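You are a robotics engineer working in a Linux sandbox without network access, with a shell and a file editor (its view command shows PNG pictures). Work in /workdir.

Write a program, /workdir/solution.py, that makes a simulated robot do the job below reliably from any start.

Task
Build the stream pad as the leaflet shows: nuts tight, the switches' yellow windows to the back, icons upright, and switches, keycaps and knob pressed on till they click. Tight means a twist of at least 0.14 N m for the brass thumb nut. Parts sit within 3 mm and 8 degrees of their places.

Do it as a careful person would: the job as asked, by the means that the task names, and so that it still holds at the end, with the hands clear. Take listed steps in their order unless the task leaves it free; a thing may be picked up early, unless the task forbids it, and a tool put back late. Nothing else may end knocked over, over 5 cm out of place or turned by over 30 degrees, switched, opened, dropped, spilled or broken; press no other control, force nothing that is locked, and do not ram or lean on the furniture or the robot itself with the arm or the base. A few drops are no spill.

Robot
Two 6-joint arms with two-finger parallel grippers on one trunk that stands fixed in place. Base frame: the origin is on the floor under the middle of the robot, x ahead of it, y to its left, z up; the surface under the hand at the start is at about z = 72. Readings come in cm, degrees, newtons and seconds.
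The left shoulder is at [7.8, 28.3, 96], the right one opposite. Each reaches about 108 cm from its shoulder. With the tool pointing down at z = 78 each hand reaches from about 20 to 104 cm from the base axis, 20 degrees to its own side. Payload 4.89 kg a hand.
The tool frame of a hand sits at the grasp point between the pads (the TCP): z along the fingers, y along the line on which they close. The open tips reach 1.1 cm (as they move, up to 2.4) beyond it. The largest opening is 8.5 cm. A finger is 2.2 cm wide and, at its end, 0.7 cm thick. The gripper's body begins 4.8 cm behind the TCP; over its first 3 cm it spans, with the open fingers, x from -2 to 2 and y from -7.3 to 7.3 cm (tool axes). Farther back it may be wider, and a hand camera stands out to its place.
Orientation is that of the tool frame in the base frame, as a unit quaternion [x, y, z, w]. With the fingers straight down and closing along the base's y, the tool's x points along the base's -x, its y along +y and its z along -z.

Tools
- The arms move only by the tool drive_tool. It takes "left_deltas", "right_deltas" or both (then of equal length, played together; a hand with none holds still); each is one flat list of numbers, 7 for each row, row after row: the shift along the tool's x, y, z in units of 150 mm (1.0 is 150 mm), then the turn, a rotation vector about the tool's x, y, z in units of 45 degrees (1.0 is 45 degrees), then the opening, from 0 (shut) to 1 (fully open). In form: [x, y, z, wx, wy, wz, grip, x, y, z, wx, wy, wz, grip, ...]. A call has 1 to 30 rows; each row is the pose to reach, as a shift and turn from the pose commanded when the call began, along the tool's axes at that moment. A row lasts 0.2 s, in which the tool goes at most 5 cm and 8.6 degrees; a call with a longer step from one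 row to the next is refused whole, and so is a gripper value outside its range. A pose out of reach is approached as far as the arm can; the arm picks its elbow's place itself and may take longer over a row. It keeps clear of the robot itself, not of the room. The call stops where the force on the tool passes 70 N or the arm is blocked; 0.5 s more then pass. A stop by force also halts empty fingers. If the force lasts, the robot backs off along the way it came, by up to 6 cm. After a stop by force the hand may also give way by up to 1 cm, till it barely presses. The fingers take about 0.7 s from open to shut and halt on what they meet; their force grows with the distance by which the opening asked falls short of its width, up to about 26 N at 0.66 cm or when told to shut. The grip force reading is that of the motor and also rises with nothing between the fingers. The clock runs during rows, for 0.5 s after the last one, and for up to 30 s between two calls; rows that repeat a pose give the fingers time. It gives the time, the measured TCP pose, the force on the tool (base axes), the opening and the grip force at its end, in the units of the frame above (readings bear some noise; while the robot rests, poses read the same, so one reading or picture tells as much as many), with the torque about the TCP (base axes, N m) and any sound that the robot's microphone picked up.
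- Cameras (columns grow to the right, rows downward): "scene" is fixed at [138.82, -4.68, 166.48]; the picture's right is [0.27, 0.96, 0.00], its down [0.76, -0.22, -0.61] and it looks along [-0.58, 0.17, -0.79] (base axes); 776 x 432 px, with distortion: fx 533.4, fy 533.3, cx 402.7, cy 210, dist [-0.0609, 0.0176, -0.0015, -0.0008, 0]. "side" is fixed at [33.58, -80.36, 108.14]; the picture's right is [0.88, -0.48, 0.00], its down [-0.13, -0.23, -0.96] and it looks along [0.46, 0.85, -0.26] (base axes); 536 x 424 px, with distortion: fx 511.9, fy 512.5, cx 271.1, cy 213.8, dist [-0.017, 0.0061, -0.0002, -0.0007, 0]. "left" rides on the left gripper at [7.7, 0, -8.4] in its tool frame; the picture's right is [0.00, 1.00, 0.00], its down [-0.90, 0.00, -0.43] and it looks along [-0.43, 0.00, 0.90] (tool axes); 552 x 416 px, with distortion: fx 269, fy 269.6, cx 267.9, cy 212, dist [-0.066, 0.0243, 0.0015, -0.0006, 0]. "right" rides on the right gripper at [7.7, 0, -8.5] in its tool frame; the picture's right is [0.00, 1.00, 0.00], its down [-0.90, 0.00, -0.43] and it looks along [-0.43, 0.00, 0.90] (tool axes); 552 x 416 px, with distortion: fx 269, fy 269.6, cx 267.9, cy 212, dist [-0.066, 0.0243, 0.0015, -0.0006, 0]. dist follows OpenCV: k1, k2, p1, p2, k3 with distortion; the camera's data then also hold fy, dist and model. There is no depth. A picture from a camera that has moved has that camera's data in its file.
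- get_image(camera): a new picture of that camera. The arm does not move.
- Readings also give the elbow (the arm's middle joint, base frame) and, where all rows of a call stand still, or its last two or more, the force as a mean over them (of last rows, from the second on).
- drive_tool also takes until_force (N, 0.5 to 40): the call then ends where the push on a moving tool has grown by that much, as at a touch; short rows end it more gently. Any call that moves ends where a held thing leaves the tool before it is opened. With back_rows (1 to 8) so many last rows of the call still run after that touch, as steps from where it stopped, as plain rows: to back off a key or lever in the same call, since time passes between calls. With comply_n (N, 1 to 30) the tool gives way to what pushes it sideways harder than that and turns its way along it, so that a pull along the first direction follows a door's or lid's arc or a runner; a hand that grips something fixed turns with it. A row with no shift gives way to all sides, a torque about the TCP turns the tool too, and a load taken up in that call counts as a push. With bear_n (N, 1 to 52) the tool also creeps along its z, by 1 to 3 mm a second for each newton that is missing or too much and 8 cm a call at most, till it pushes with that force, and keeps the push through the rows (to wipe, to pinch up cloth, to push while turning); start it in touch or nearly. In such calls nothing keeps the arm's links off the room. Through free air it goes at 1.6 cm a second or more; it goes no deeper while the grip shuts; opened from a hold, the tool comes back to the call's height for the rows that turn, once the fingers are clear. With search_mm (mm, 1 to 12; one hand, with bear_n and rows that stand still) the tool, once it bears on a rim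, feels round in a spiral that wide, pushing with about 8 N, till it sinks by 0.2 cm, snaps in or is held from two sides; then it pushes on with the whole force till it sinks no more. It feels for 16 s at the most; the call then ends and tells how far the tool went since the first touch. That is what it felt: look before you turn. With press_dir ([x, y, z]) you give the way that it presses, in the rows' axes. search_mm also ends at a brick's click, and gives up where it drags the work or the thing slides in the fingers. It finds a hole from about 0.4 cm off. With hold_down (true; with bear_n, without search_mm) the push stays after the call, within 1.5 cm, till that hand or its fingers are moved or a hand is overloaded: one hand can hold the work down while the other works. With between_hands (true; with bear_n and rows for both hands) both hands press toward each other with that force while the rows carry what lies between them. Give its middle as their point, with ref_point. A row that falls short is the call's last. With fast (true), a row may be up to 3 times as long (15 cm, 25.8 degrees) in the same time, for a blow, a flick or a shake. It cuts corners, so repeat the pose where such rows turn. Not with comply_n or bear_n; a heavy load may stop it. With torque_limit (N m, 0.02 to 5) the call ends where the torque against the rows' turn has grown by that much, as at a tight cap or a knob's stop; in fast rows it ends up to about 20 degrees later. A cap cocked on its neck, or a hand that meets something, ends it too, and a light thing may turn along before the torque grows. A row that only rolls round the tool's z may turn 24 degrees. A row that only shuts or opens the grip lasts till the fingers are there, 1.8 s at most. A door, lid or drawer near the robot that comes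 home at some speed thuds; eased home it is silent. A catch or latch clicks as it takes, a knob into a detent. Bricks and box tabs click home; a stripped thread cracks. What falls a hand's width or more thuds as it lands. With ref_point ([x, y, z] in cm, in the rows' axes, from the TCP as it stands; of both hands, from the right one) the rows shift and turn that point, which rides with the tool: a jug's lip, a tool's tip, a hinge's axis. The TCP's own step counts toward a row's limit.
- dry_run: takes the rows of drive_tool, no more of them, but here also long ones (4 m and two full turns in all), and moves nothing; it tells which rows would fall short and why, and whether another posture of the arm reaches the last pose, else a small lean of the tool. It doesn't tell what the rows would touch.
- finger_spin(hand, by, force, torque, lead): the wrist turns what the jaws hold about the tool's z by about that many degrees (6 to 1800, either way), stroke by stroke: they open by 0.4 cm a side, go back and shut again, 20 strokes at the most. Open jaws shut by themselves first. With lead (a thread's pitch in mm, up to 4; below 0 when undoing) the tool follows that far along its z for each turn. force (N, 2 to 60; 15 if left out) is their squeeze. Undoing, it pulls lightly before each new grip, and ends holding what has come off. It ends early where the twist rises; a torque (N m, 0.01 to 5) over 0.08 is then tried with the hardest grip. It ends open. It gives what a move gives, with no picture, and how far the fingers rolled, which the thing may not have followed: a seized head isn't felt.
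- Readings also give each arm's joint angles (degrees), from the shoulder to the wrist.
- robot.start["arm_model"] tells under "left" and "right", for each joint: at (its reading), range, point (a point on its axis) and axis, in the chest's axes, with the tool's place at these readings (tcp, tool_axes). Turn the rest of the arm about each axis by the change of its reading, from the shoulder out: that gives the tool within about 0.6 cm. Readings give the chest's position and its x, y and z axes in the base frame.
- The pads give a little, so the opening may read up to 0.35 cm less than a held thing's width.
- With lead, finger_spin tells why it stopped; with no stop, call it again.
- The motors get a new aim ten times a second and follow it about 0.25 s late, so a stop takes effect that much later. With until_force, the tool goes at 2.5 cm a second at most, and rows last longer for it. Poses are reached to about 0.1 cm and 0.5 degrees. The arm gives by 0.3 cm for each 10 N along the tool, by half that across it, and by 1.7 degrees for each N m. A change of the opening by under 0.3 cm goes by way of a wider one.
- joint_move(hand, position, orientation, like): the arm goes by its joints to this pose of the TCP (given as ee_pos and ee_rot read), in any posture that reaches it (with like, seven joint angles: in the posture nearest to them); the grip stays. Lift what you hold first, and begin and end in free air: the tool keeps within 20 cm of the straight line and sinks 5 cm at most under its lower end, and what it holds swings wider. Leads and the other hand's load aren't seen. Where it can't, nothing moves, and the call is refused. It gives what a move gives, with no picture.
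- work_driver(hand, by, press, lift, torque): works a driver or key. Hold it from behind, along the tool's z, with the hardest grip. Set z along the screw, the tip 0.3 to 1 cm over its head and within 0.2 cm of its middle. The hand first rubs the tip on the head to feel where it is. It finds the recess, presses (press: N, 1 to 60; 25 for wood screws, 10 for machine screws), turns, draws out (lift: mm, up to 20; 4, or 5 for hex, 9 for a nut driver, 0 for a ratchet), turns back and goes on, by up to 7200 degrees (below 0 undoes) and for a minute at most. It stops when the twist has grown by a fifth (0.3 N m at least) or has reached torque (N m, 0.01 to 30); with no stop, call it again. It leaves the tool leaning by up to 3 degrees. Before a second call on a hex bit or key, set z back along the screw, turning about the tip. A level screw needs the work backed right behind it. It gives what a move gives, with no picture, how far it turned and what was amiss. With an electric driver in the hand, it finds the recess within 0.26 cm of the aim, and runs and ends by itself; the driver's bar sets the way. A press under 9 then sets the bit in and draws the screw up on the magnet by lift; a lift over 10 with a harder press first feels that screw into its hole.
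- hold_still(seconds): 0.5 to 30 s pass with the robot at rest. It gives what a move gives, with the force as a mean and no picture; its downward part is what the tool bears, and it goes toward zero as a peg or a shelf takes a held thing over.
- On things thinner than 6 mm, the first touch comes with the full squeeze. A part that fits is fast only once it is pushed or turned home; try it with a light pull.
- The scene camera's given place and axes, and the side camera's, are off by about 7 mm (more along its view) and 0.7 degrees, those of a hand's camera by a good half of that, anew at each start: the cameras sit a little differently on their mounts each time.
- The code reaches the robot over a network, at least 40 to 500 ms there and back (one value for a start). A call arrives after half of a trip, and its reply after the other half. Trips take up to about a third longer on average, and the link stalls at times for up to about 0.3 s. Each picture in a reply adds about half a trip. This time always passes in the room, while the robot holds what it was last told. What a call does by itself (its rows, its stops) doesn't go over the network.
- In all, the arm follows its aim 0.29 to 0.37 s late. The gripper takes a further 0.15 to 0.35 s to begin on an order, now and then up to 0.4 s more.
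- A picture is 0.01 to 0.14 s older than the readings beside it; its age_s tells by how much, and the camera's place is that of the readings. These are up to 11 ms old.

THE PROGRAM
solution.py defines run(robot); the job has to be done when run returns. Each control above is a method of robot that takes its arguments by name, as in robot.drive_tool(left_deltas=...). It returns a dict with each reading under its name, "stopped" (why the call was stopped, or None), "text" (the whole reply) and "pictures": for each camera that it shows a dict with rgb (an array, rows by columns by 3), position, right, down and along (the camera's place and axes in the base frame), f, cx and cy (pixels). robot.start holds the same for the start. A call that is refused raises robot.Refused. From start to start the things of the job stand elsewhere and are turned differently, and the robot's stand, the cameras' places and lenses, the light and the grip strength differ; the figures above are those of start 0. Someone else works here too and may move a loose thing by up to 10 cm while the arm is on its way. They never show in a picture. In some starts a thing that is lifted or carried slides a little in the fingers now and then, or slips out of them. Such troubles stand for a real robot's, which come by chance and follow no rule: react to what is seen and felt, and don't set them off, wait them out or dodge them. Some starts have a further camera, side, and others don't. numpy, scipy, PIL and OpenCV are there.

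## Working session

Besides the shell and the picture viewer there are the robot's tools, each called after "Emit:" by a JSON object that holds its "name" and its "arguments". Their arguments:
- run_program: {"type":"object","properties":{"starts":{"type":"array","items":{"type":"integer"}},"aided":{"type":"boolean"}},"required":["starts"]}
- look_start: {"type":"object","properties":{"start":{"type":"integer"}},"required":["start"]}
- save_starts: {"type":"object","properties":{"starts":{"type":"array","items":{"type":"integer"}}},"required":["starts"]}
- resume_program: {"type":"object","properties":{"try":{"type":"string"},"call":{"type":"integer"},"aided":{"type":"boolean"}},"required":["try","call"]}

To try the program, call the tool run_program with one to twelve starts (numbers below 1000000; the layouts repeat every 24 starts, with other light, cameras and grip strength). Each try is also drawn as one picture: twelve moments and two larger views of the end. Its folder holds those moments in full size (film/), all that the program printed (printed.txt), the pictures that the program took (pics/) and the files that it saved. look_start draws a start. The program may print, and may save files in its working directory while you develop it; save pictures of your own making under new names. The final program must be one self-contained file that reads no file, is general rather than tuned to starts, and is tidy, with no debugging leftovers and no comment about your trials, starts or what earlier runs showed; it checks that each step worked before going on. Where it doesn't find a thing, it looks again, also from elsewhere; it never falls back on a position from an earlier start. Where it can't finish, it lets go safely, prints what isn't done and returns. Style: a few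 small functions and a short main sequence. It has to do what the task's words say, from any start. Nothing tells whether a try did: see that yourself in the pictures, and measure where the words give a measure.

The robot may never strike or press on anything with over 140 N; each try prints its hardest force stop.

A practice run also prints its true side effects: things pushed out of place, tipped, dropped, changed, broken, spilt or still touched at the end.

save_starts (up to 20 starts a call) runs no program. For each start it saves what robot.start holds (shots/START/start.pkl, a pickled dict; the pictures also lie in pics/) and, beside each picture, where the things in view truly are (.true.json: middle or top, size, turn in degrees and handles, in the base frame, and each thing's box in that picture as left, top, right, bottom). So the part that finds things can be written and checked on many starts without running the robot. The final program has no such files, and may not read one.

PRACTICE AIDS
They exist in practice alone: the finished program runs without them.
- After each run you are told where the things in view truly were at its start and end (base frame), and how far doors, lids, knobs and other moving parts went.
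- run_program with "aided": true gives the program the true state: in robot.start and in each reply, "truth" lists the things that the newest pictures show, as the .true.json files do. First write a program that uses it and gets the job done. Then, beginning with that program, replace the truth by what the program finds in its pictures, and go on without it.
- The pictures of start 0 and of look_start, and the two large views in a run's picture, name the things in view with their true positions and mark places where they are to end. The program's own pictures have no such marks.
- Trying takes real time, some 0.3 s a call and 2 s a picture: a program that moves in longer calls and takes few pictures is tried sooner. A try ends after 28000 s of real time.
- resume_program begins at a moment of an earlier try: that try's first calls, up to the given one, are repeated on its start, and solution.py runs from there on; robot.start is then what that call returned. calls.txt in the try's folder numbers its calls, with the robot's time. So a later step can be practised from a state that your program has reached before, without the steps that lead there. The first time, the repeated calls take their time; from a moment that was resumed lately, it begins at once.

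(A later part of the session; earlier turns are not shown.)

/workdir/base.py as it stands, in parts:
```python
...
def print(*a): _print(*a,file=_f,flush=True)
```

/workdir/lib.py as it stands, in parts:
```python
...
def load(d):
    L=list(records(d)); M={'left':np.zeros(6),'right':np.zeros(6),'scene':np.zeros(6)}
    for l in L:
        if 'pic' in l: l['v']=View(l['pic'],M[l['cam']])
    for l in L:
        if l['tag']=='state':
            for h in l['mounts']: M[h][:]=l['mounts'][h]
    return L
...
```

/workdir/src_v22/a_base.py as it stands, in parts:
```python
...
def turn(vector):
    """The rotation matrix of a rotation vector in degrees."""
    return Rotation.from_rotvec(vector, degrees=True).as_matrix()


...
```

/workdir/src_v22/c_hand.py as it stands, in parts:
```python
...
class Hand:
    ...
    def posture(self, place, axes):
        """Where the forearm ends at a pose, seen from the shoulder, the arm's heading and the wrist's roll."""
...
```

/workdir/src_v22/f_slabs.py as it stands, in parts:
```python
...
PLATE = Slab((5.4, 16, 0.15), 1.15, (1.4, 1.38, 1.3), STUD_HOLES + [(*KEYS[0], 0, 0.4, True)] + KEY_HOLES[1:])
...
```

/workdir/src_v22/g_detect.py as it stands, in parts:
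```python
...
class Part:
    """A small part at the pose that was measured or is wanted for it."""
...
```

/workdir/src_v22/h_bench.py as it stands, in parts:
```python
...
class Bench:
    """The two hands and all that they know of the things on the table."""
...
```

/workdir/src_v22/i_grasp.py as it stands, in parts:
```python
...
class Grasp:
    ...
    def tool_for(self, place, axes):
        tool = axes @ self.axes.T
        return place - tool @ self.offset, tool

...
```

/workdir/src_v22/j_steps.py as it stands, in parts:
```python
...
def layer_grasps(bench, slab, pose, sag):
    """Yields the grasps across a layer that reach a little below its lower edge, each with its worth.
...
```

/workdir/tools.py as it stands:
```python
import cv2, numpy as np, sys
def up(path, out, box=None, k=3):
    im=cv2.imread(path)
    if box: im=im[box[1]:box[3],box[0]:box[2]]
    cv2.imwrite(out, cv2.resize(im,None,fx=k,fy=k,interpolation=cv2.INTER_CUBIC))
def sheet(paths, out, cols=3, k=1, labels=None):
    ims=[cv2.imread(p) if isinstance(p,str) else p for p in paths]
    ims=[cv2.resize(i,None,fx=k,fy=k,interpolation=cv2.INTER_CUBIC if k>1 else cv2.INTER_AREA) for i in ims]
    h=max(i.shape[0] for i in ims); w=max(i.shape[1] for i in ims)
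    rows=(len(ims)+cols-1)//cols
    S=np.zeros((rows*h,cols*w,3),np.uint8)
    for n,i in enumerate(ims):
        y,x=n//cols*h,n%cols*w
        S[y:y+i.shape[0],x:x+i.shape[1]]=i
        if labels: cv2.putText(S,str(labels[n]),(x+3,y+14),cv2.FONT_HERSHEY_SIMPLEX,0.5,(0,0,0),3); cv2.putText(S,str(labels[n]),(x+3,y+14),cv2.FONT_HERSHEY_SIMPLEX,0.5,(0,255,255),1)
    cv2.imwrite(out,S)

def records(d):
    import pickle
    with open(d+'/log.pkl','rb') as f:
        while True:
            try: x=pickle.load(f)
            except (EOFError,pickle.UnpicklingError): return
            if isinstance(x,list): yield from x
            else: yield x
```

```bash
cd /workdir; cat lib.py t51.py; ls runs | tail -30; grep -a -n '^!' runs/030_start54*/log.txt | cut -c1-170 | sed -n 1,90p
```

```text
import glob,pickle,sys,time
exec(''.join(open(f).read() for f in sorted(glob.glob('/workdir/src/*.py'))))
from tools import sheet,records
np.set_printoptions(suppress=True,precision=2,linewidth=200)
def load(d):
    L=list(records(d)); M={'left':np.zeros(6),'right':np.zeros(6),'scene':np.zeros(6)}
    for l in L:
        if 'pic' in l: l['v']=View(l['pic'],M[l['cam']])
    for l in L:
        if l['tag']=='state':
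            for h in l['mounts']: M[h][:]=l['mounts'][h]
    return L
def bgr(a): return np.clip(a,0,255).astype(np.uint8)[...,::-1].copy()
MAN={3:dict(blue=(338,80),pink=(628,199),purple=(449,288),knob=(490,258)),4:dict(blue=(570,131),pink=(395,196),purple=(449,354),knob=(438,203)),5:dict(purple=(540,113),pink=(541,157),blue=(737,129),knob=(600,340)),13:dict(purple=(359,152),blue=(247,264),pink=(544,310),knob=(461,278)),15:dict(pink=(475,57),purple=(232,307),blue=(552,265),knob=(391,91)),20:dict(blue=(305,218),pink=(490,194),purple=(565,292),knob=(571,117))}
def things(L):
    T={}
    for l in L:
        t=l.get('truth') or []
        for x in (t['things'] if isinstance(t,dict) else t): T[(x['name'],*np.round(x['centre'][:2]))]=x
    return list(T.values())
def kindof(n): return 'switch' if 'swap' in n else 'nut' if 'nut' in n else n.split()[0] if 'keycap' in n else n
PAL=dict(ink=(0,0,0),edge=(0,255,255),black=(0,0,0),white=(255,255,255),housing=(170,170,170),steel=(200,200,255),window=(255,220,0),stem=(255,0,0),brass=(200,150,0),red=(255,0,0),orange=(255,128,0),yellow=(255,255,0),green=(0,255,0),blue=(0,80,255),purple=(160,0,255),pink=(255,150,180))
def draw(s,shape,p,R,k=1):
    a=np.clip(s.colours*120,0,255).astype(np.uint8); b=(a*.5+40).astype(np.uint8)
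    t=unit((s.eye-p)@R); vis=(shape.normals@t>0)&shape.seen[np.argmax(DIRECTIONS@t)]
    q=(shape.points@R.T+p-s.eye)@s.axes; uv=((q[:,:2]*s.range/q[:,2:]+s.HALF)/s.PIXEL+.5).astype(int).clip(0,len(a)-1)
    for (u,v),m in zip(uv[vis],shape.material[vis]): b[v,u]=PAL[shape.materials[m]]
    e=s.evidence(shape).max(0); c=np.repeat(np.clip(e*127+128,0,255)[...,None],3,2)
    return bgr(np.concatenate([x[25:-25,25:-25] for x in (a,b,c)],1))
def tiltyaw(R): return angle_between(R[:,2],Z), wrap(heading(turn(-swing(Z,R[:,2]))@R)-90)
def close():
    return [(s,t,[View(p,m) for p,m in V]) for s,t,V in pickle.load(open('/workdir/tmp/close.pkl','rb'))]
def tr(l,name):
    t=l['truth']; t=t['things'] if isinstance(t,dict) else t
    return [x for x in t if name in x['name']]
def log(*a): print(*a)
def keep(*a,**k): pass
from lib import *
d=sys.argv[1]; ns=[int(x) for x in sys.argv[2].split(',')]
ims=[];lab=[]
for l in records(d):
    if 'pic' in l and l['n'] in ns: ims.append(bgr(l['pic']['rgb'])); lab.append(str(l['n']))
sheet(ims,'tmp/a.png',int(sys.argv[3]) if len(sys.argv)>3 else 3,1,lab)
024_start24
025_start18
025_start24
026_start24
027_start13
027_start14
027_start16
027_start19
027_start22
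027_start24
027_start49
027_start50
027_start51
027_start52
027_start53
027_start54
028_start54
029_start54
030_start14
030_start50
030_start51
030_start52
030_start53
030_start54
030_start55
030_start56
030_start57
030_start58
030_start59
030_start60
1:! ===== finding
47:! board [80.72  1.53 72.87] [-0.07  0.21  0.  ] 0.0
54:! ===== circuit
55:! checkpoint 51
64:!   level 0.82 free 0.81 [ 0.01 -0.   -0.02] [ 0.13  0.41 -0.07]
65:!   level 0.81 free 0.81 [ 0.01 -0.   -0.02] [ 0.11  0.38 -0.08]
66:! locate 0.82 [71.72 29.56 74.02] [ 0.    0.   -0.11]
73:! locate 0.54 [76.18  1.55 74.48] [ 0.    0.   -0.24]
74:! take layer [0.   0.   1.53] 7 [ 0.  0. -1.]
86:! DROPPED layer 0.40
88:! T [('pad circu', [81.1, 7.6, 75.1], 16, -105.0), ('plate foa', [80.7, 29.5, 74.1], 0, -90.0), ('switch pl', [89.7, 29.5, 74.0], 0, -90.0)]
89:! TROUBLE deliberate drop [76.18  8.39 79.61] 
96:!   level 0.05 free 0.07 [-0.08  0.01  0.44] [ 0.33  2.42 -0.01]
97:!   level 0.05 free 0.06 [-0.59 -0.35  0.47] [ 7.16 -7.85  1.95]
98:! locate 0.0 [76.06  8.09 74.02] [ 0.    0.   -1.37]
105:!   level 0.28 free 0.93 [-0.1   0.15  1.19] [ -2.36  15.23 -15.63]
106:!   level 0.21 free 0.92 [-0.1   0.23  1.19] [ -2.34  15.21 -15.63]
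107:!   level 0.17 free 0.91 [-0.52  0.31  1.19] [ -2.37  15.19 -15.64]
108:!   level 0.28 free 0.92 [-0.07  0.1   0.09] [ -2.35  15.22 -15.63]
109:!   level 0.27 free 0.93 [-0.15 -0.25  0.09] [ -2.35  15.2  -15.63]
110:!   level 0.24 free 0.92 [-0.21  0.37  0.09] [ -2.35  15.22 -15.62]
111:!   level 0.29 free 0.92 [ 0.   -0.1  -1.11] [ -2.36  15.21 -15.63]
112:!   level 0.34 free 0.92 [-0.   -0.12 -1.11] [ -2.34  15.24 -15.63]
113:!   level 0.22 free 0.92 [ 0.12  0.34 -1.11] [ -2.36  15.22 -15.64]
114:!   level 0.19 free 0.92 [ 0.29 -0.29 -2.21] [ -2.33  15.21 -15.62]
115:!   level 0.24 free 0.92 [ 0.3  -0.1  -2.21] [ -2.35  15.23 -15.63]
116:!   level 0.27 free 0.92 [ 0.41  0.07 -2.21] [ -2.35  15.21 -15.63]
117:! searched 0.93 [80.89  7.62 74.27] [ -2.36  15.23 -15.63]
124:!   level 0.84 free 0.86 [-0. -0.  0.] [ -2.3   15.28 -15.64]
125:!   level 0.85 free 0.86 [-0.   -0.01  0.  ] [ -2.27  15.26 -15.62]
126:! locate 0.85 [80.94  7.64 74.27] [ -2.35  15.23 -15.66]
127:! take layer [ 4.   -0.    0.84] 7 [ 0.  0. -1.]
147:!   level 0.84 free 0.86 [ 0.01 -0.02 -0.03] [0.24 0.44 0.15]
148:!   level 0.83 free 0.86 [ 0.01 -0.02 -0.03] [0.25 0.4  0.15]
149:! locate 0.84 [71.51 29.63 74.02] [0.   0.   0.08]
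156:! locate 0.46 [76.21  1.54 74.48] [ 0.    0.   -0.18]
157:! take layer [0.   0.   1.53] 7 [ 0.  0. -1.]
169:! DROPPED layer 0.48
171:! T [('pad circu', [76.4, 10.3, 76.7], 22, -88.0), ('plate foa', [80.7, 29.5, 74.1], 0, -90.0), ('switch pl', [89.7, 29.5, 74.0], 0, -90.0)]
172:! TROUBLE deliberate drop [76.25  9.83 79.87] 
179:!   level 0.10 free 0.23 [ 0.   -0.24 -0.01] [-3.4   4.03 -1.41]
180:!   level 0.16 free 0.29 [-0.25  0.14 -0.32] [ -2.33 -13.82  -1.35]
181:! locate 0.29 [75.85  9.44 73.69] [ -2.33 -13.82  -1.35]
188:!   level 0.33 free 0.96 [0.09 0.59 2.85] [-21.82  -0.8    2.13]
189:!   level 0.30 free 0.96 [-0.32  0.25  2.85] [-21.84  -0.81   2.12]
190:!   level 0.22 free 0.33 [-0.18  0.09  1.47] [-9.63 -2.27 -0.91]
191:!   level 0.31 free 0.96 [-0.18  0.7   1.75] [-21.83  -0.83   2.13]
192:!   level 0.33 free 0.96 [-0.18  0.34  1.75] [-21.83  -0.81   2.13]
193:!   level 0.28 free 0.33 [-0.32  0.21  0.36] [-9.8  -2.51 -0.86]
194:!   level 0.28 free 0.96 [-0.11  0.83  0.55] [-21.83  -0.78   2.11]
195:!   level 0.40 free 0.96 [-0.09  0.49  0.55] [-21.83  -0.84   2.12]
196:!   level 0.23 free 0.96 [-0.1   0.83  0.55] [-21.84  -0.8    2.12]
197:!   level 0.27 free 0.96 [-0.02  0.89 -0.55] [-21.84  -0.82   2.12]
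198:!   level 0.36 free 0.96 [ 0.03  0.04 -0.55] [-21.83  -0.78   2.11]
199:!   level 0.17 free 0.96 [ 0.04  0.26 -0.55] [-21.82  -0.8    2.13]
200:! searched 0.96 [76.41 10.08 75.93] [-21.84  -0.8    2.12]
207:!   level 0.85 free 0.86 [-0.    0.01  0.03] [-22.    -0.19   1.88]
208:!   level 0.85 free 0.88 [-0.    0.01  0.03] [-22.    -0.22   1.89]
209:! locate 0.85 [76.43 10.11 75.93] [-21.84  -0.79   2.07]
210:! take layer [0.   0.   1.51] 7 [ 0.  0. -1.]
229:!   level 0.85 free 0.85 [ 0.01 -0.02 -0.02] [0.31 0.39 0.35]
230:!   level 0.85 free 0.86 [ 0.01 -0.02 -0.02] [0.28 0.37 0.34]
231:! locate 0.85 [71.61 29.61 74.02] [0.   0.   0.27]
238:! locate 0.43 [76.21  1.53 74.48] [ 0.    0.   -0.24]
239:! take layer [0.   0.   1.53] 7 [ 0.  0. -1.]
249:! DROPPED layer 0.76
251:! T [('pad circu', [75.5, 14.5, 76.0], 20, -93.0), ('plate foa', [80.7, 29.5, 74.1], 0, -90.0), ('switch pl', [89.7, 29.5, 74.0], 0, -90.0)]
252:! TROUBLE deliberate drop [76.16 14.45 79.7 ] 
259:!   level 0.14 free 0.39 [-0.32  0.18  1.15] [-10.61 -16.92  -1.97]
260:!   level 0.20 free 0.86 [-0.14  0.24  1.18] [-10.82 -17.46  -1.93]
261:! locate 0.86 [75.77 14.43 75.2 ] [-10.82 -17.46  -1.93]
262:! take layer [0.   0.   0.71] 7 [ 0.  0. -1.]
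281:!   level 0.83 free 0.83 [ 0.   -0.02  0.  ] [ 0.27  0.51 -2.87]
282:!   level 0.83 free 0.82 [ 0.   -0.02 -0.  ] [ 0.3   0.44 -2.85]
283:! locate 0.83 [71.72 29.67 74.02] [ 0.   0.  -2.9]
290:! locate 0.55 [76.22  1.55 74.48] [ 0.    0.   -0.23]
291:! take layer [0.   0.   1.53] 7 [ 0.  0. -1.]
304:! in hand 0.85 [-0.04  0.02  0.1 ] [ 0.51 -0.   -0.13]
308:! height [ 0.01 -0.04  0.26]
317:!   level 0.79 free 0.83 [ 0.01  0.   -0.05] [-0.15 -0.54 -0.31]
318:!   level 0.79 free 0.37 [-0.24 -0.06  0.71] [ -2.82 -11.17  -1.91]
319:! locate 0.79 [76.23  1.47 74.64] [ 0.    0.   -0.26]
320:! ===== foam
321:! checkpoint 237
328:!   level 0.56 free 0.52 [-0.   0.  -0.1] [-0.07 -2.03 -0.09]
329:!   level 0.56 free 0.53 [-0.   0.  -0.1] [-0.06 -2.04 -0.09]
330:! locate 0.56 [80.74 29.55 74.21] [ 0.    0.   -0.06]
337:! locate 0.54 [76.21  1.56 74.48] [ 0.    0.   -0.22]
338:! take layer [0.   0.   1.36] 7 [ 0.  0. -1.]
349:! in hand 0.7 [-0.03  0.03  0.07] [-0.3   0.    0.43]
```

```bash
cd /workdir; grep -a -v 'level.*free' runs/030_start54*/log.txt | awk '/===== plate/{p=1} p' | cut -c1-200 | sed -n 1,100p
```

```text
! ===== plate
! checkpoint 270
271   l t368  [87.5  28.51 82.43] F [-0.1 -0.1  1. ] w 8.51 
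272 pic left
273   l t370  [88.34 29.62 82.69] F [-0.5  0.   0. ] w 8.51 
274 pic left
275   l t373  [87.8  31.12 82.48] F [-0.3 -0.4 -0.5] w 8.51 
276 pic left
! locate 0.89 [89.72 29.53 74.03] [ 0.    0.   -0.15]
277   l t376  [76.02  0.02 83.21] F [-1.1 -0.4  0. ] w 8.51 
278 pic left
279   l t378  [75.09  2.11 83.21] F [ 0.   0.1 -0.5] w 8.51 
280 pic left
281   l t380  [77.28  2.25 83.04] F [-0.8  0.2  0. ] w 8.51 
282 pic left
! locate 0.62 [76.19  1.55 74.48] [ 0.    0.   -0.21]
! take layer [0.   0.   1.54] 7 [ 0.  0. -1.]
283 ! l t383  [89.68 29.52 78.58] F [-0.3  0.   0.2] w 7.02 
284   l t385  [89.71 29.46 77.4 ] F [0.4 0.4 0. ] w 7.02 
285 pic left
286 ! l t387 {'until_force': 4} [89.76 29.42 75.74] F [-0.2 -0.1 -0.4] w 7.02 
287   l t388  [89.78 29.43 75.55] F [ 0.2  0.6 -0.8] w 7.02 
288   l t389  [89.62 29.45 75.64] F [ 0.5  0.  -0.3] w 7.02 
289   l t390  [89.76 29.51 75.56] F [ 0.5 -0.7 -0.3] w 7.02 
290 ! l t392  [89.79 29.46 75.59] F [-0.3 -0.5  0.6] w 5.38 
291 ! l t393  [89.83 29.54 78.12] F [ 0.6 -0.6  0.4] w 4.26 
292 ! l t394  [89.02 28.96 78.21] F [-0.2  0.3  0.5] w 0.0 STOP stopped in row 2 (left hand): the held thing left the tool; the commanded pose is now the measured one
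! TROUBLE it slipped out of the fingers [89.04 29.04 78.16] 
293 ! l t397  [89.31 28.3  85.15] F [-0.2 -1.1 -0.1] w 8.54 
294 pic left
295   l t399  [87.7  29.22 82.72] F [-0.4  0.2  0.1] w 8.54 
296 pic left
297   l t402  [87.35 30.5  82.43] F [-0.2  0.   0.4] w 8.54 
298 pic left
! locate 0.37 [89.07 29.59 74.03] [0.   0.   0.05]
299   l t405  [76.    0.19 83.12] F [ 0.1 -0.4 -0.2] w 8.54 
300 pic left
301   l t407  [75.04  2.04 83.28] F [ 1.1 -0.2  0.3] w 8.54 
302 pic left
303   l t409  [77.17  2.35 83.08] F [-0.3  0.3  0.1] w 8.54 
304 pic left
! locate 0.59 [76.21  1.55 74.48] [ 0.    0.   -0.19]
! take layer [0.   0.   1.54] 7 [ 0.  0. -1.]
305 ! l t412  [88.94 29.45 78.59] F [-0.3 -0.4  0. ] w 7.04 
306   l t414  [89.09 29.53 77.32] F [-1.   0.  -0.5] w 7.04 
307   l t415  [89.06 29.54 77.45] F [-1.   0.   0.5] w 7.04 
308 pic left
309 ! l t417 {'until_force': 4} [89.01 29.61 75.74] F [-0.1 -0.5  0.1] w 7.04 
310   l t418  [89.07 29.53 75.65] F [ 0.3  0.5 -0.2] w 7.04 
311 ! l t421  [89.06 29.46 76.42] F [-4.4  0.3 13.8] w 0.0 
312 ! l t422  [89.11 29.46 76.46] F [0.2 0.  2. ] w 1.02 
313   l t423  [89.01 29.39 78.6 ] F [-0.4 -0.6  1.1] w 1.02 
! TROUBLE the grip missed [89.04 29.47 78.53] 
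314 ! l t426  [89.11 29.43 87.63] F [ 0.3 -0.7 -0.7] w 8.57 
315 pic left
316   l t428  [87.83 29.72 82.69] F [ 0.8  0.3 -0.5] w 8.57 
317 pic left
318   l t430  [87.28 31.06 82.44] F [ 0.3 -0.3  0.2] w 8.57 
319 pic left
! locate 0.26 [89.13 29.58 74.03] [ 0.    0.   -4.68]
320   l t434  [87.68 30.16 94.35] F [-0.5 -0.3 -0.4] w 8.57 
321 pic left
322   l t436  [89.15 29.86 89.48] F [ 0.2  0.  -1. ] w 8.57 
323 pic left
324   l t439  [88.53 28.8  91.96] F [ 0.9 -0.3 -0.2] w 8.57 
325 pic left
! searched 0.95 [91.33 29.39 74.05] [ 0.02 -1.28 -5.17]
326   l t444  [89.16 28.35 82.49] F [0.5 1.1 0.3] w 8.57 
327 pic left
328   l t447  [89.97 29.54 82.78] F [-0.3 -0.4 -0.4] w 8.57 
329 pic left
330   l t449  [89.61 30.88 82.49] F [-0.6  0.4  0.2] w 8.57 
331 pic left
! locate 0.88 [91.32 29.38 74.05] [ 0.02 -1.28 -5.21]
332   l t452  [75.84  0.39 83.19] F [ 0.3  0.9 -0.6] w 8.57 
333 pic left
334   l t454  [75.17  1.92 83.12] F [ 0.  -0.1 -0.3] w 8.57 
335 pic left
336   l t456  [77.23  2.32 83.04] F [0.3 0.  0.1] w 8.57 
337 pic left
! locate 0.56 [76.21  1.56 74.48] [ 0.   0.  -0.2]
! take layer [-5.5   0.    1.48] 7 [ 0.  0. -1.]
338 ! l t458  [90.86 23.82 82.95] F [ 0.1 -0.2  0.1] w 7.03 
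339   l t459  [90.71 23.88 78.57] F [-1.1 -0.4 -0.5] w 7.03 
340   l t460  [90.85 23.85 77.33] F [-0.8 -0.1  0.3] w 7.03 
341 pic left
342 ! l t462 {'until_force': 4} [90.87 23.73 75.73] F [-0.3 -0.5 -0.2] w 7.03 
343   l t464  [90.79 23.85 75.55] F [0.9 0.4 0.1] w 7.03 
344 ! l t465  [90.87 23.83 76.39] F [-4.1 -0.1 14.4] w 0.01 
345 ! l t468  [90.9  23.81 76.48] F [-0.3 -0.1  1.5] w 0.99 
346   l t469  [90.9  23.82 78.57] F [ 0.6  0.9 -0.4] w 0.99 
! TROUBLE the grip missed [90.91 23.89 78.51] 
347 ! l t471  [90.92 23.82 82.89] F [-0.6 -0.6 -0.3] w 8.51 
348   l t474  [89.1  28.3  82.94] F [-0.4 -0.5 -0.1] w 8.51 
349   l t475  [89.18 28.32 82.52] F [-0.7  0.  -0.3] w 8.51 
350 pic left
351   l t477  [90.07 29.47 82.7 ] F [-0.8  0.8 -0.1] w 8.51 
352 pic left
353   l t480  [89.52 30.86 82.55] F [-0.1 -0.1  0.2] w 8.51 
354 pic left
```

```bash
cd /workdir; grep -a -v 'level.*free' runs/030_start51*/log.txt | awk '/===== plate/{p=1} /===== thumb/{p=0} p' | grep -a '!' | cut -c1-180 | sed -n 1,120p
```

```text
! ===== plate
! checkpoint 184
! locate 0.95 [94.72 24.49 73.99] [ 0.    0.   -0.75]
! locate 0.54 [81.23 -3.46 74.44] [ 0.    0.   -0.72]
! take layer [0.   0.   1.54] 7 [ 0.  0. -1.]
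197 ! l t276  [94.93 24.59 78.45] F [ 0.   0.2 -0.1] w 7.0 
200 ! l t280 {'until_force': 4} [94.61 24.35 75.73] F [-0.3  0.8 -0.5] w 7.0 
202 ! l t282  [94.66 24.47 75.57] F [ 0.1 -0.4  1.1] w 5.4 
203 ! l t284  [94.66 24.5  77.99] F [ 0.2  1.2 -0.5] w 4.45 
204 ! l t285  [93.95 23.11 77.95] F [-0.1 -1.  -0.6] w 0.0 STOP stopped in row 2 (left hand): the held thing left the tool; the commanded pose is now the measured one
! TROUBLE it slipped out of the fingers [94.   23.14 77.89] 
205 ! l t288  [91.85 22.46 82.42] F [-0.1  0.   0.1] w 8.53 
! locate 0.38 [94.59 23.03 73.99] [ 0.    0.   -1.14]
! locate 0.53 [81.21 -3.47 74.44] [ 0.    0.   -0.67]
! take layer [0.   0.   1.54] 7 [ 0.  0. -1.]
217 ! l t303  [94.82 22.95 78.58] F [ 0.4 -0.4  0. ] w 7.04 
220 ! l t307 {'until_force': 4} [94.57 23.04 75.65] F [ 0.2 -1.2  0.2] w 7.04 
222 ! l t310  [94.57 23.05 75.59] F [-0.6 -0.2  1.1] w 5.4 
! in hand 0.46 [0.95 0.03 0.04] [ 0.07 -0.   -0.21]
230 ! l t320 {'until_force': 5} [81.16 -2.44 78.05] F [-0.3  0.3  1.4] w 5.4 STOP
! height [-0.04  0.06  1.33]
231 ! l t338 {'bear_n': 10, 'search_mm': 3} [81.4  -2.45 78.03] F [0.  0.8 6.9] w 5.4  the left tool went since the first touch: [0.22, 0.0, 0.0]
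! height [0.2  0.05 1.31]
! in hand 0.44 [-0.    0.    0.01] [ 0.95 -0.   -0.08]
238 ! l t345 {'until_force': 5} [81.27 -2.52 78.05] F [-0.3  0.2  0.4] w 5.4 STOP
! height [ 0.07 -0.05  1.34]
239 ! l t363 {'bear_n': 10, 'search_mm': 3} [81.48 -2.45 78.03] F [1.7 2.1 6.6] w 5.4  the left tool went since the first touch: [0.22, 0.09, 0.0]
! height [0.28 0.02 1.32]
! in hand 0.46 [ 0.01 -0.   -0.  ] [ 0.5  -0.   -0.03]
246 ! l t370 {'until_force': 5} [81.15 -2.43 78.05] F [ 0.  -0.8  1.4] w 5.4 STOP
! height [-0.05  0.01  1.35]
247 ! l t388 {'bear_n': 10, 'search_mm': 3} [81.45 -2.42 78.03] F [0.2 1.4 7.7] w 5.4  the left tool went since the first touch: [0.28, 0.02, 0.0]
! height [0.25 0.02 1.33]
251 ! l t396 {'until_force': 3} [94.55 25.4  75.6 ] F [ 0.7 -0.3  1.2] w 5.4 STOP
252 ! l t397  [94.55 25.4  75.61] F [-0.2  0.2 -0.1] w 6.81 
254 ! l t401  [92.55 23.46 82.37] F [-1.1  0.  -1. ] w 8.5 
! locate 0.48 [94.59 24.38 73.99] [ 0.    0.   -0.47]
! TROUBLE the layer doesn't lie flat on the pad [93.02 26.01 82.33] 
! locate 0.46 [94.58 24.38 73.99] [ 0.    0.   -0.46]
! locate 0.52 [81.22 -3.47 74.44] [ 0.    0.   -0.74]
! take layer [0.   0.   1.54] 7 [ 0.  0. -1.]
272 ! l t425  [94.66 24.33 78.52] F [-0.2  0.6 -0.1] w 7.01 
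275 ! l t430 {'until_force': 4} [94.4  24.32 75.73] F [ 0.7 -0.4 -0.3] w 7.01 
279 ! l t435  [94.53 24.38 75.57] F [-1.   0.7  0.2] w 5.38 
! in hand 0.36 [0.66 0.07 0.16] [-1.7   0.02  0.5 ]
288 ! l t447 {'until_force': 5} [81.26 -2.84 78.03] F [ 0.5 -0.7  0.6] w 5.38 STOP
! height [0.02 0.01 1.19]
289 ! l t465 {'bear_n': 10, 'search_mm': 3} [81.57 -2.81 78.01] F [0.9 1.3 6.7] w 5.38  the left tool went since the first touch: [0.31, 0.03, -0.01]
! height [0.33 0.04 1.17]
! in hand 0.45 [-0.71 -0.03 -0.13] [ 0.5   0.01 -0.7 ]
297 ! l t473 {'until_force': 5} [81.07 -3.5  78.01] F [0.2 0.1 0.4] w 5.38 STOP
! height [-0.14  0.04  1.32]
298 ! l t491 {'bear_n': 10, 'search_mm': 3} [81.48 -3.47 78.01] F [-0.9  1.2  6.9] w 5.38  the left tool went since the first touch: [0.35, 0.04, -0.01]
! height [0.27 0.07 1.32]
! in hand 0.42 [ 0.68  0.01 -0.  ] [-2.1  -0.    0.52]
304 ! l t497 {'until_force': 5} [81.22 -2.94 78.02] F [-0.8 -0.9  0.5] w 5.38 STOP
! height [ 0.   -0.02  1.29]
305 ! l t515 {'bear_n': 10, 'search_mm': 3} [81.45 -2.93 78.  ] F [-0.5  2.1  8.7] w 5.38  the left tool went since the first touch: [0.29, 0.05, -0.01]
! height [ 0.23 -0.01  1.27]
309 ! l t523 {'until_force': 3} [94.82 24.99 75.58] F [ 0.4 -0.2 -0.1] w 5.38 STOP
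310 ! l t524  [94.82 24.98 75.58] F [-1.1  0.1 -0.2] w 6.84 
312 ! l t528  [92.71 23.58 82.62] F [ 0.  -0.9  1. ] w 8.52 
! locate 0.35 [94.85 23.8  73.99] [ 0.   0.  -1.1]
! TROUBLE the layer doesn't lie flat on the pad [93.15 26.11 82.37] 
! locate 0.34 [94.85 23.79 73.99] [ 0.    0.   -1.05]
! locate 0.63 [81.22 -3.46 74.44] [ 0.    0.   -0.71]
! take layer [0.   0.   1.54] 7 [ 0.  0. -1.]
330 ! l t552  [94.94 23.68 78.27] F [ 0.2  0.7 -0.3] w 7.03 
333 ! l t556 {'until_force': 4} [94.86 23.69 75.87] F [-0.2 -0.3 -0.7] w 6.99 
334 ! l t557  [94.86 23.81 75.57] F [-0.4  0.   0. ] w 7.07 
335 ! l t559  [94.86 23.8  75.59] F [ 0.7 -0.9  0. ] w 5.4 
! in hand 0.46 [0.   0.09 0.22] [ 1.69 -0.02 -0.37]
344 ! l t572 {'until_force': 5} [81.19 -3.44 78.05] F [ 0.7 -0.6  1.1] w 5.4 STOP
! height [-0.06 -0.04  1.15]
345 ! l t590 {'bear_n': 10, 'search_mm': 3} [81.51 -3.43 78.04] F [-0.6  2.4  6.7] w 5.4  the left tool went since the first touch: [0.33, 0.01, 0.0]
! height [ 0.26 -0.03  1.14]
! in hand 0.42 [-0.02  0.01  0.05] [ 2.63 -0.02 -0.27]
352 ! l t598 {'until_force': 5} [81.26 -3.51 78.03] F [-0.2 -0.4  0.8] w 5.4 STOP
! height [ 0.02 -0.18  1.09]
353 ! l t615 {'bear_n': 10, 'search_mm': 3} [81.59 -3.44 78.  ] F [-0.3  1.8  7. ] w 5.4  the left tool went since the first touch: [0.3, 0.04, -0.01]
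! height [ 0.35 -0.11  1.06]
! in hand 0.41 [-0.2  -0.07 -0.24] [-0.05  0.03  0.38]
361 ! l t624 {'until_force': 5} [81.17 -3.59 78.  ] F [ 0.4 -0.3  1.5] w 5.4 STOP
! height [-0.01 -0.04  1.28]
362 ! l t641 {'bear_n': 10, 'search_mm': 3} [81.49 -3.59 78.01] F [-0.6  1.4  6.9] w 5.4  the left tool went since the first touch: [0.32, 0.0, 0.0]
! height [ 0.31 -0.04  1.29]
366 ! l t649 {'until_force': 3} [94.72 24.36 75.52] F [-0.8  1.   0.1] w 5.4 STOP
367 ! l t651  [94.72 24.36 75.52] F [0.9 0.6 1. ] w 6.82 
369 ! l t655  [92.49 23.59 82.57] F [-0.3 -0.6 -0.6] w 8.52 
! locate 0.32 [94.76 24.22 73.39] [ 6.42 -0.39 -0.23]
! TROUBLE the layer doesn't lie flat on the pad [92.95 26.08 82.41] 
! locate 0.31 [94.76 24.21 73.39] [ 6.42 -0.39 -0.27]
! searched 0.93 [94.75 27.87 73.79] [ 6.07  0.03 -0.24]
! locate 0.95 [94.73 27.87 73.79] [ 6.07  0.02 -0.32]
! take layer [0.   0.   1.54] 7 [ 0.  0. -1.]
393 ! l t689  [94.85 27.68 78.4 ] F [-0.6 -0.5  0.1] w 7.06 
396 ! l t692 {'until_force': 4} [94.57 27.77 75.41] F [ 0.2 -0.6 -0.4] w 7.06 
399 ! l t697  [94.66 27.65 75.37] F [-0.2 -0.2 -0.3] w 5.41 
402 ! l t702 {'until_force': 3} [94.8  24.28 75.56] F [-0.2  0.4  0.3] w 5.41 STOP
403 ! l t704  [94.8  24.28 75.56] F [0.4 0.  0.1] w 6.8 
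405 ! l t708  [92.59 23.38 82.44] F [-0.3  0.3 -0.5] w 8.54 
! locate 0.93 [94.84 24.36 73.99] [ 0.    0.   -1.01]
! locate 0.63 [81.24 -3.46 74.44] [ 0.    0.   -0.72]
! take layer [0.   0.   1.54] 7 [ 0.  0. -1.]
417 ! l t723  [94.71 24.15 78.66] F [-0.2 -0.5 -0.1] w 6.99 
420 ! l t726 {'until_force': 4} [94.74 24.53 75.62] F [-0.1  0.  -0.3] w 6.99 
425 ! l t733  [94.83 24.37 75.46] F [ 0.6 -0.1  0.6] w 5.4 
428 ! l t736  [89.24 12.98 80.08] F [-0.8  0.7 -0.1] w 6.98 
! DROPPED layer 0.58
! T [('pad circu', [81.3, -3.5, 75.4], 0, -90.0), ('plate foa', [81.2, -3.5, 74.8], 0, -90.0), ('switch pl', [89.2, 13.0, 73.6], 4, -91.0)]
! TROUBLE deliberate drop [89.3  13.   80.03] 
430 ! l t740  [89.19 11.5  82.55] F [-1.   0.5  0.4] w 8.52 
! locate 0.95 [89.26 12.97 73.58] [ 4.14  0.27 -1.86]
! take layer [0.   0.   1.52] 7 [ 0.  0. -1.]
436 ! l t746  [89.18 12.94 78.14] F [ 0.7 -0.3  0.1] w 7.01 
439 ! l t749 {'until_force': 4} [89.19 12.83 75.17] F [0.3 0.5 0.2] w 7.01 
441 ! l t752  [89.19 12.86 75.07] F [0.3 0.5 0.6] w 5.41 
444 ! l t758 {'until_force': 3} [94.71 24.4  75.53] F [ 0.1 -0.3  0.3] w 5.41 STOP
445 ! l t760  [94.71 24.4  75.54] F [ 0.1  0.8 -0.5] w 6.78 
447 ! l t764  [92.48 23.59 82.64] F [ 0.1  0.1 -1.2] w 8.54 
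```

```bash
cd /workdir; cat > t60.py <<'E'
from lib import *
class R: pass
def bench_at(d,n):
    r=R(); r.start=pickle.load(open('shots/0/start.pkl','rb'))
    L=list(records(d))
    pic=[l for l in L if 'pic' in l][0]
    r.start['chest position']=pic['r']['chest position']
    b=Bench(r); c=[l for l in L if l['tag']=='check' and l['n']==n][0]
    b.poses={globals()[n]:p for n,p in c['poses'].items()}; b.loose=[Part(*p) for p in c['loose']]; b.mishaps=c.get('mishaps',[]); b.layers=[globals()[n] for n in c['layers']]; b.fitted=c['fitted']
    for h in b.hands: h.__dict__.update(c['hands'][h.name])
    return b
if __name__=='__main__':
    b=bench_at('runs/030_start54',270)
    for p in b.loose: print(p.kind,p.place,round(p.score,2),round(p.tilt))
    pose=np.array([91.32,29.38,74.05]),turn(np.array([0.02,-1.28,-5.21])); b.poses[PLATE]=pose
    for w,g in layer_grasps(b,PLATE,(pose[0],turn(-5.21*Z)),0.06): print(round(w,2),g.offset,g.opening,b.left.posture(*g.tool_for(*pose)))
E
OMP_NUM_THREADS=1 python3 t60.py; python3 t51.py runs/030_start54 285,294,296,298,327,341 3
```

```text
nut [60.59 11.09 72.68] 4.68 2
nut [91.38  0.93 73.58] 4.55 10
knob [100.19 -23.2   72.68] 3.71 6
pink [87.86 -5.74 73.58] 3.39 3
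purple [102.04  -9.27  72.68] 3.25 3
yellow [61.95 -4.31 72.68] 3.12 3
orange [ 78.34 -22.37  73.58] 2.87 6
red [ 69.03 -24.48  73.58] 2.74 4
blue [ 77.88 -25.87  73.58] 2.72 6
green [ 92.51 -23.34  73.58] 2.52 4
switch [ 71.28 -29.27  73.58] 2.2 1
switch [ 72.91 -22.98  73.58] 2.13 7
switch [ 74.61 -16.76  73.58] 2.06 8
switch [95.32 -0.97 73.58] 2.0 4
switch [93.54 -6.01 73.58] 1.95 1
switch [ 81.   -10.32  73.58] 1.93 11
switch [ 94.52 -33.09  73.58] 1.78 36
switch [ 94.51 -21.5   73.58] 0.95 33
switch [ 94.47 -26.91  73.58] 0.74 38
-1.65 [0.   0.   1.48] 7 (array([74.61,  0.71,  3.51]), np.float64(0.5485226018661468), np.float64(84.24182346187392))
-1.83 [0.   0.   1.48] 6.1 (array([74.61,  0.71,  3.51]), np.float64(0.5485226018661468), np.float64(84.24182346187392))
-1.04 [-2.    0.    1.48] 7 (array([74.75, -1.04,  3.51]), np.float64(-0.7993960188925122), np.float64(85.58940642802763))
-1.22 [-2.    0.    1.48] 6.1 (array([74.75, -1.04,  3.51]), np.float64(-0.7993960188925122), np.float64(85.58940642802763))
-2.87 [ 2.   -0.    1.48] 7 (array([74.48,  2.46,  3.51]), np.float64(1.8950705152175835), np.float64(82.89560961887231))
-3.05 [ 2.   -0.    1.48] 6.1 (array([74.48,  2.46,  3.51]), np.float64(1.8950705152175835), np.float64(82.89560961887231))
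-0.42 [-4.    0.    1.48] 7 (array([74.88, -2.81,  3.5 ]), np.float64(-2.1471913066453885), np.float64(86.93686558952386))
-0.6 [-4.    0.    1.48] 6.1 (array([74.88, -2.81,  3.5 ]), np.float64(-2.1471913066453885), np.float64(86.93686558952386))
-4.08 [ 4.   -0.    1.48] 7 (array([74.36,  4.21,  3.52]), np.float64(3.2387544439406732), np.float64(81.5522570765891))
-4.26 [ 4.   -0.    1.48] 6.1 (array([74.36,  4.21,  3.52]), np.float64(3.2387544439406732), np.float64(81.5522570765891))
0.04 [-5.5   0.    1.48] 7 (array([74.99, -4.14,  3.5 ]), np.float64(-3.15706294211404), np.float64(87.94648549079606))
-0.14 [-5.5   0.    1.48] 6.1 (array([74.99, -4.14,  3.5 ]), np.float64(-3.15706294211404), np.float64(87.94648549079606))
-4.99 [ 5.5  -0.    1.48] 7 (array([74.27,  5.51,  3.52]), np.float64(4.243745355221108), np.float64(80.54751229609973))
-5.17 [ 5.5  -0.    1.48] 6.1 (array([74.27,  5.51,  3.52]), np.float64(4.243745355221108), np.float64(80.54751229609973))
```

View /workdir/tmp/a.png

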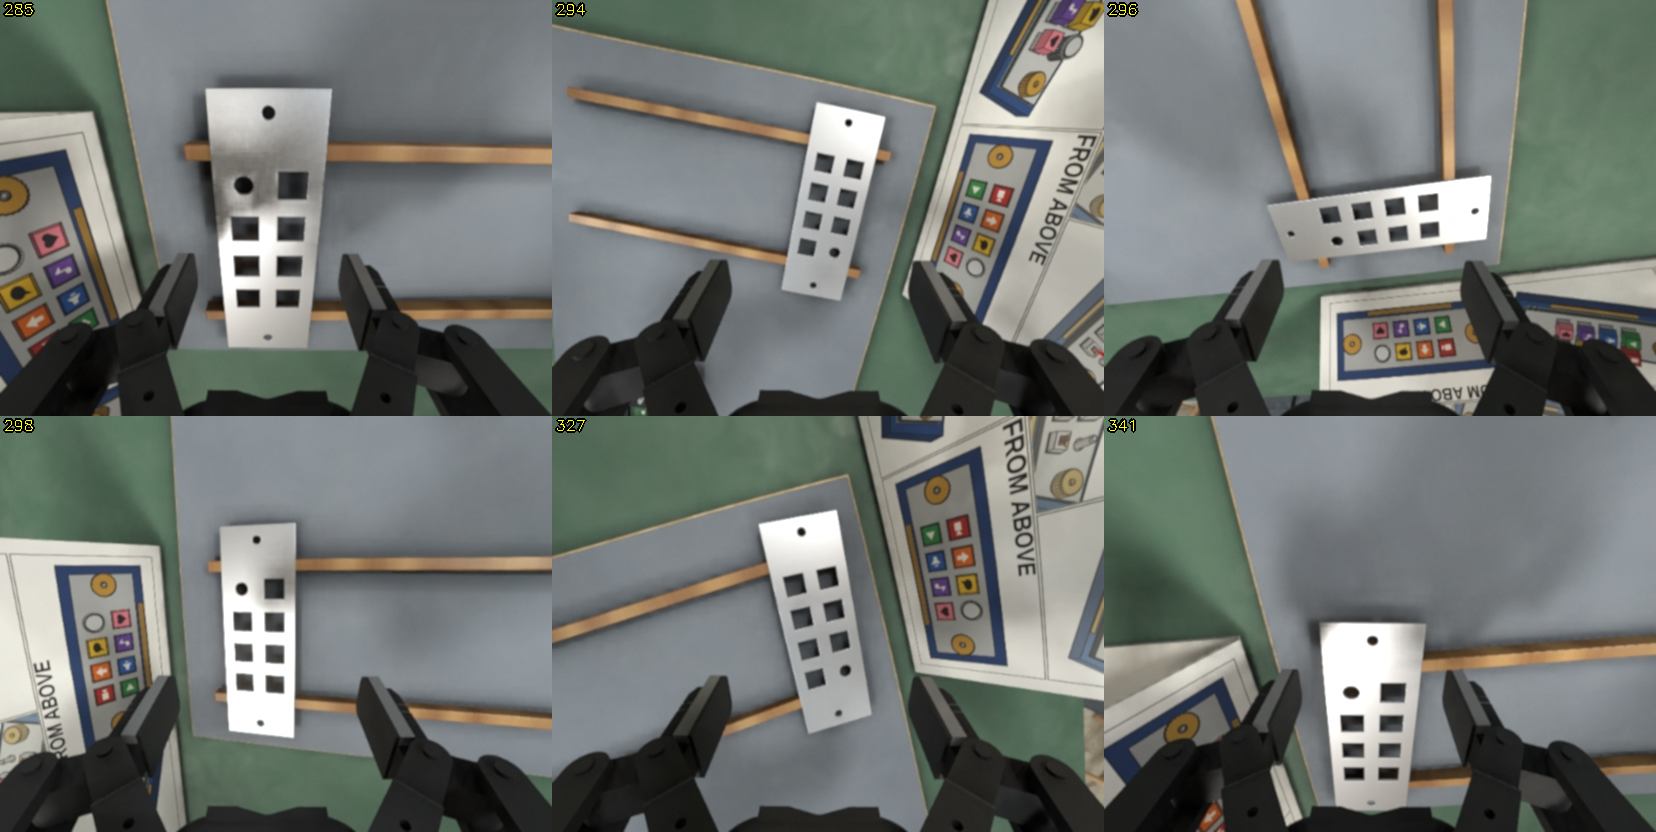

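```bash
cd /workdir; python3 - <<'E'
import cv2,numpy as np,json,glob
a=cv2.imread('start0/pics/000_side.png'); b=cv2.imread('start0/pics/000_scene.png')
H=max(a.shape[0],b.shape[0])
p=lambda x: np.pad(x,((0,H-x.shape[0]),(0,0),(0,0)))
cv2.imwrite('tmp/a.png',np.hstack([p(a),p(b)]))
for f in glob.glob('shots/0/pics/*.true.json'):
    t=json.load(open(f)); t=t['things'] if isinstance(t,dict) else t
    print(f,[x for x in t if 'leaf' in x['name'] or 'stand' in x['name']])
E
```

```text
shots/0/pics/000_side.true.json []
shots/0/pics/000_scene.true.json []
shots/0/pics/000_right.true.json []
shots/0/pics/000_left.true.json []
```

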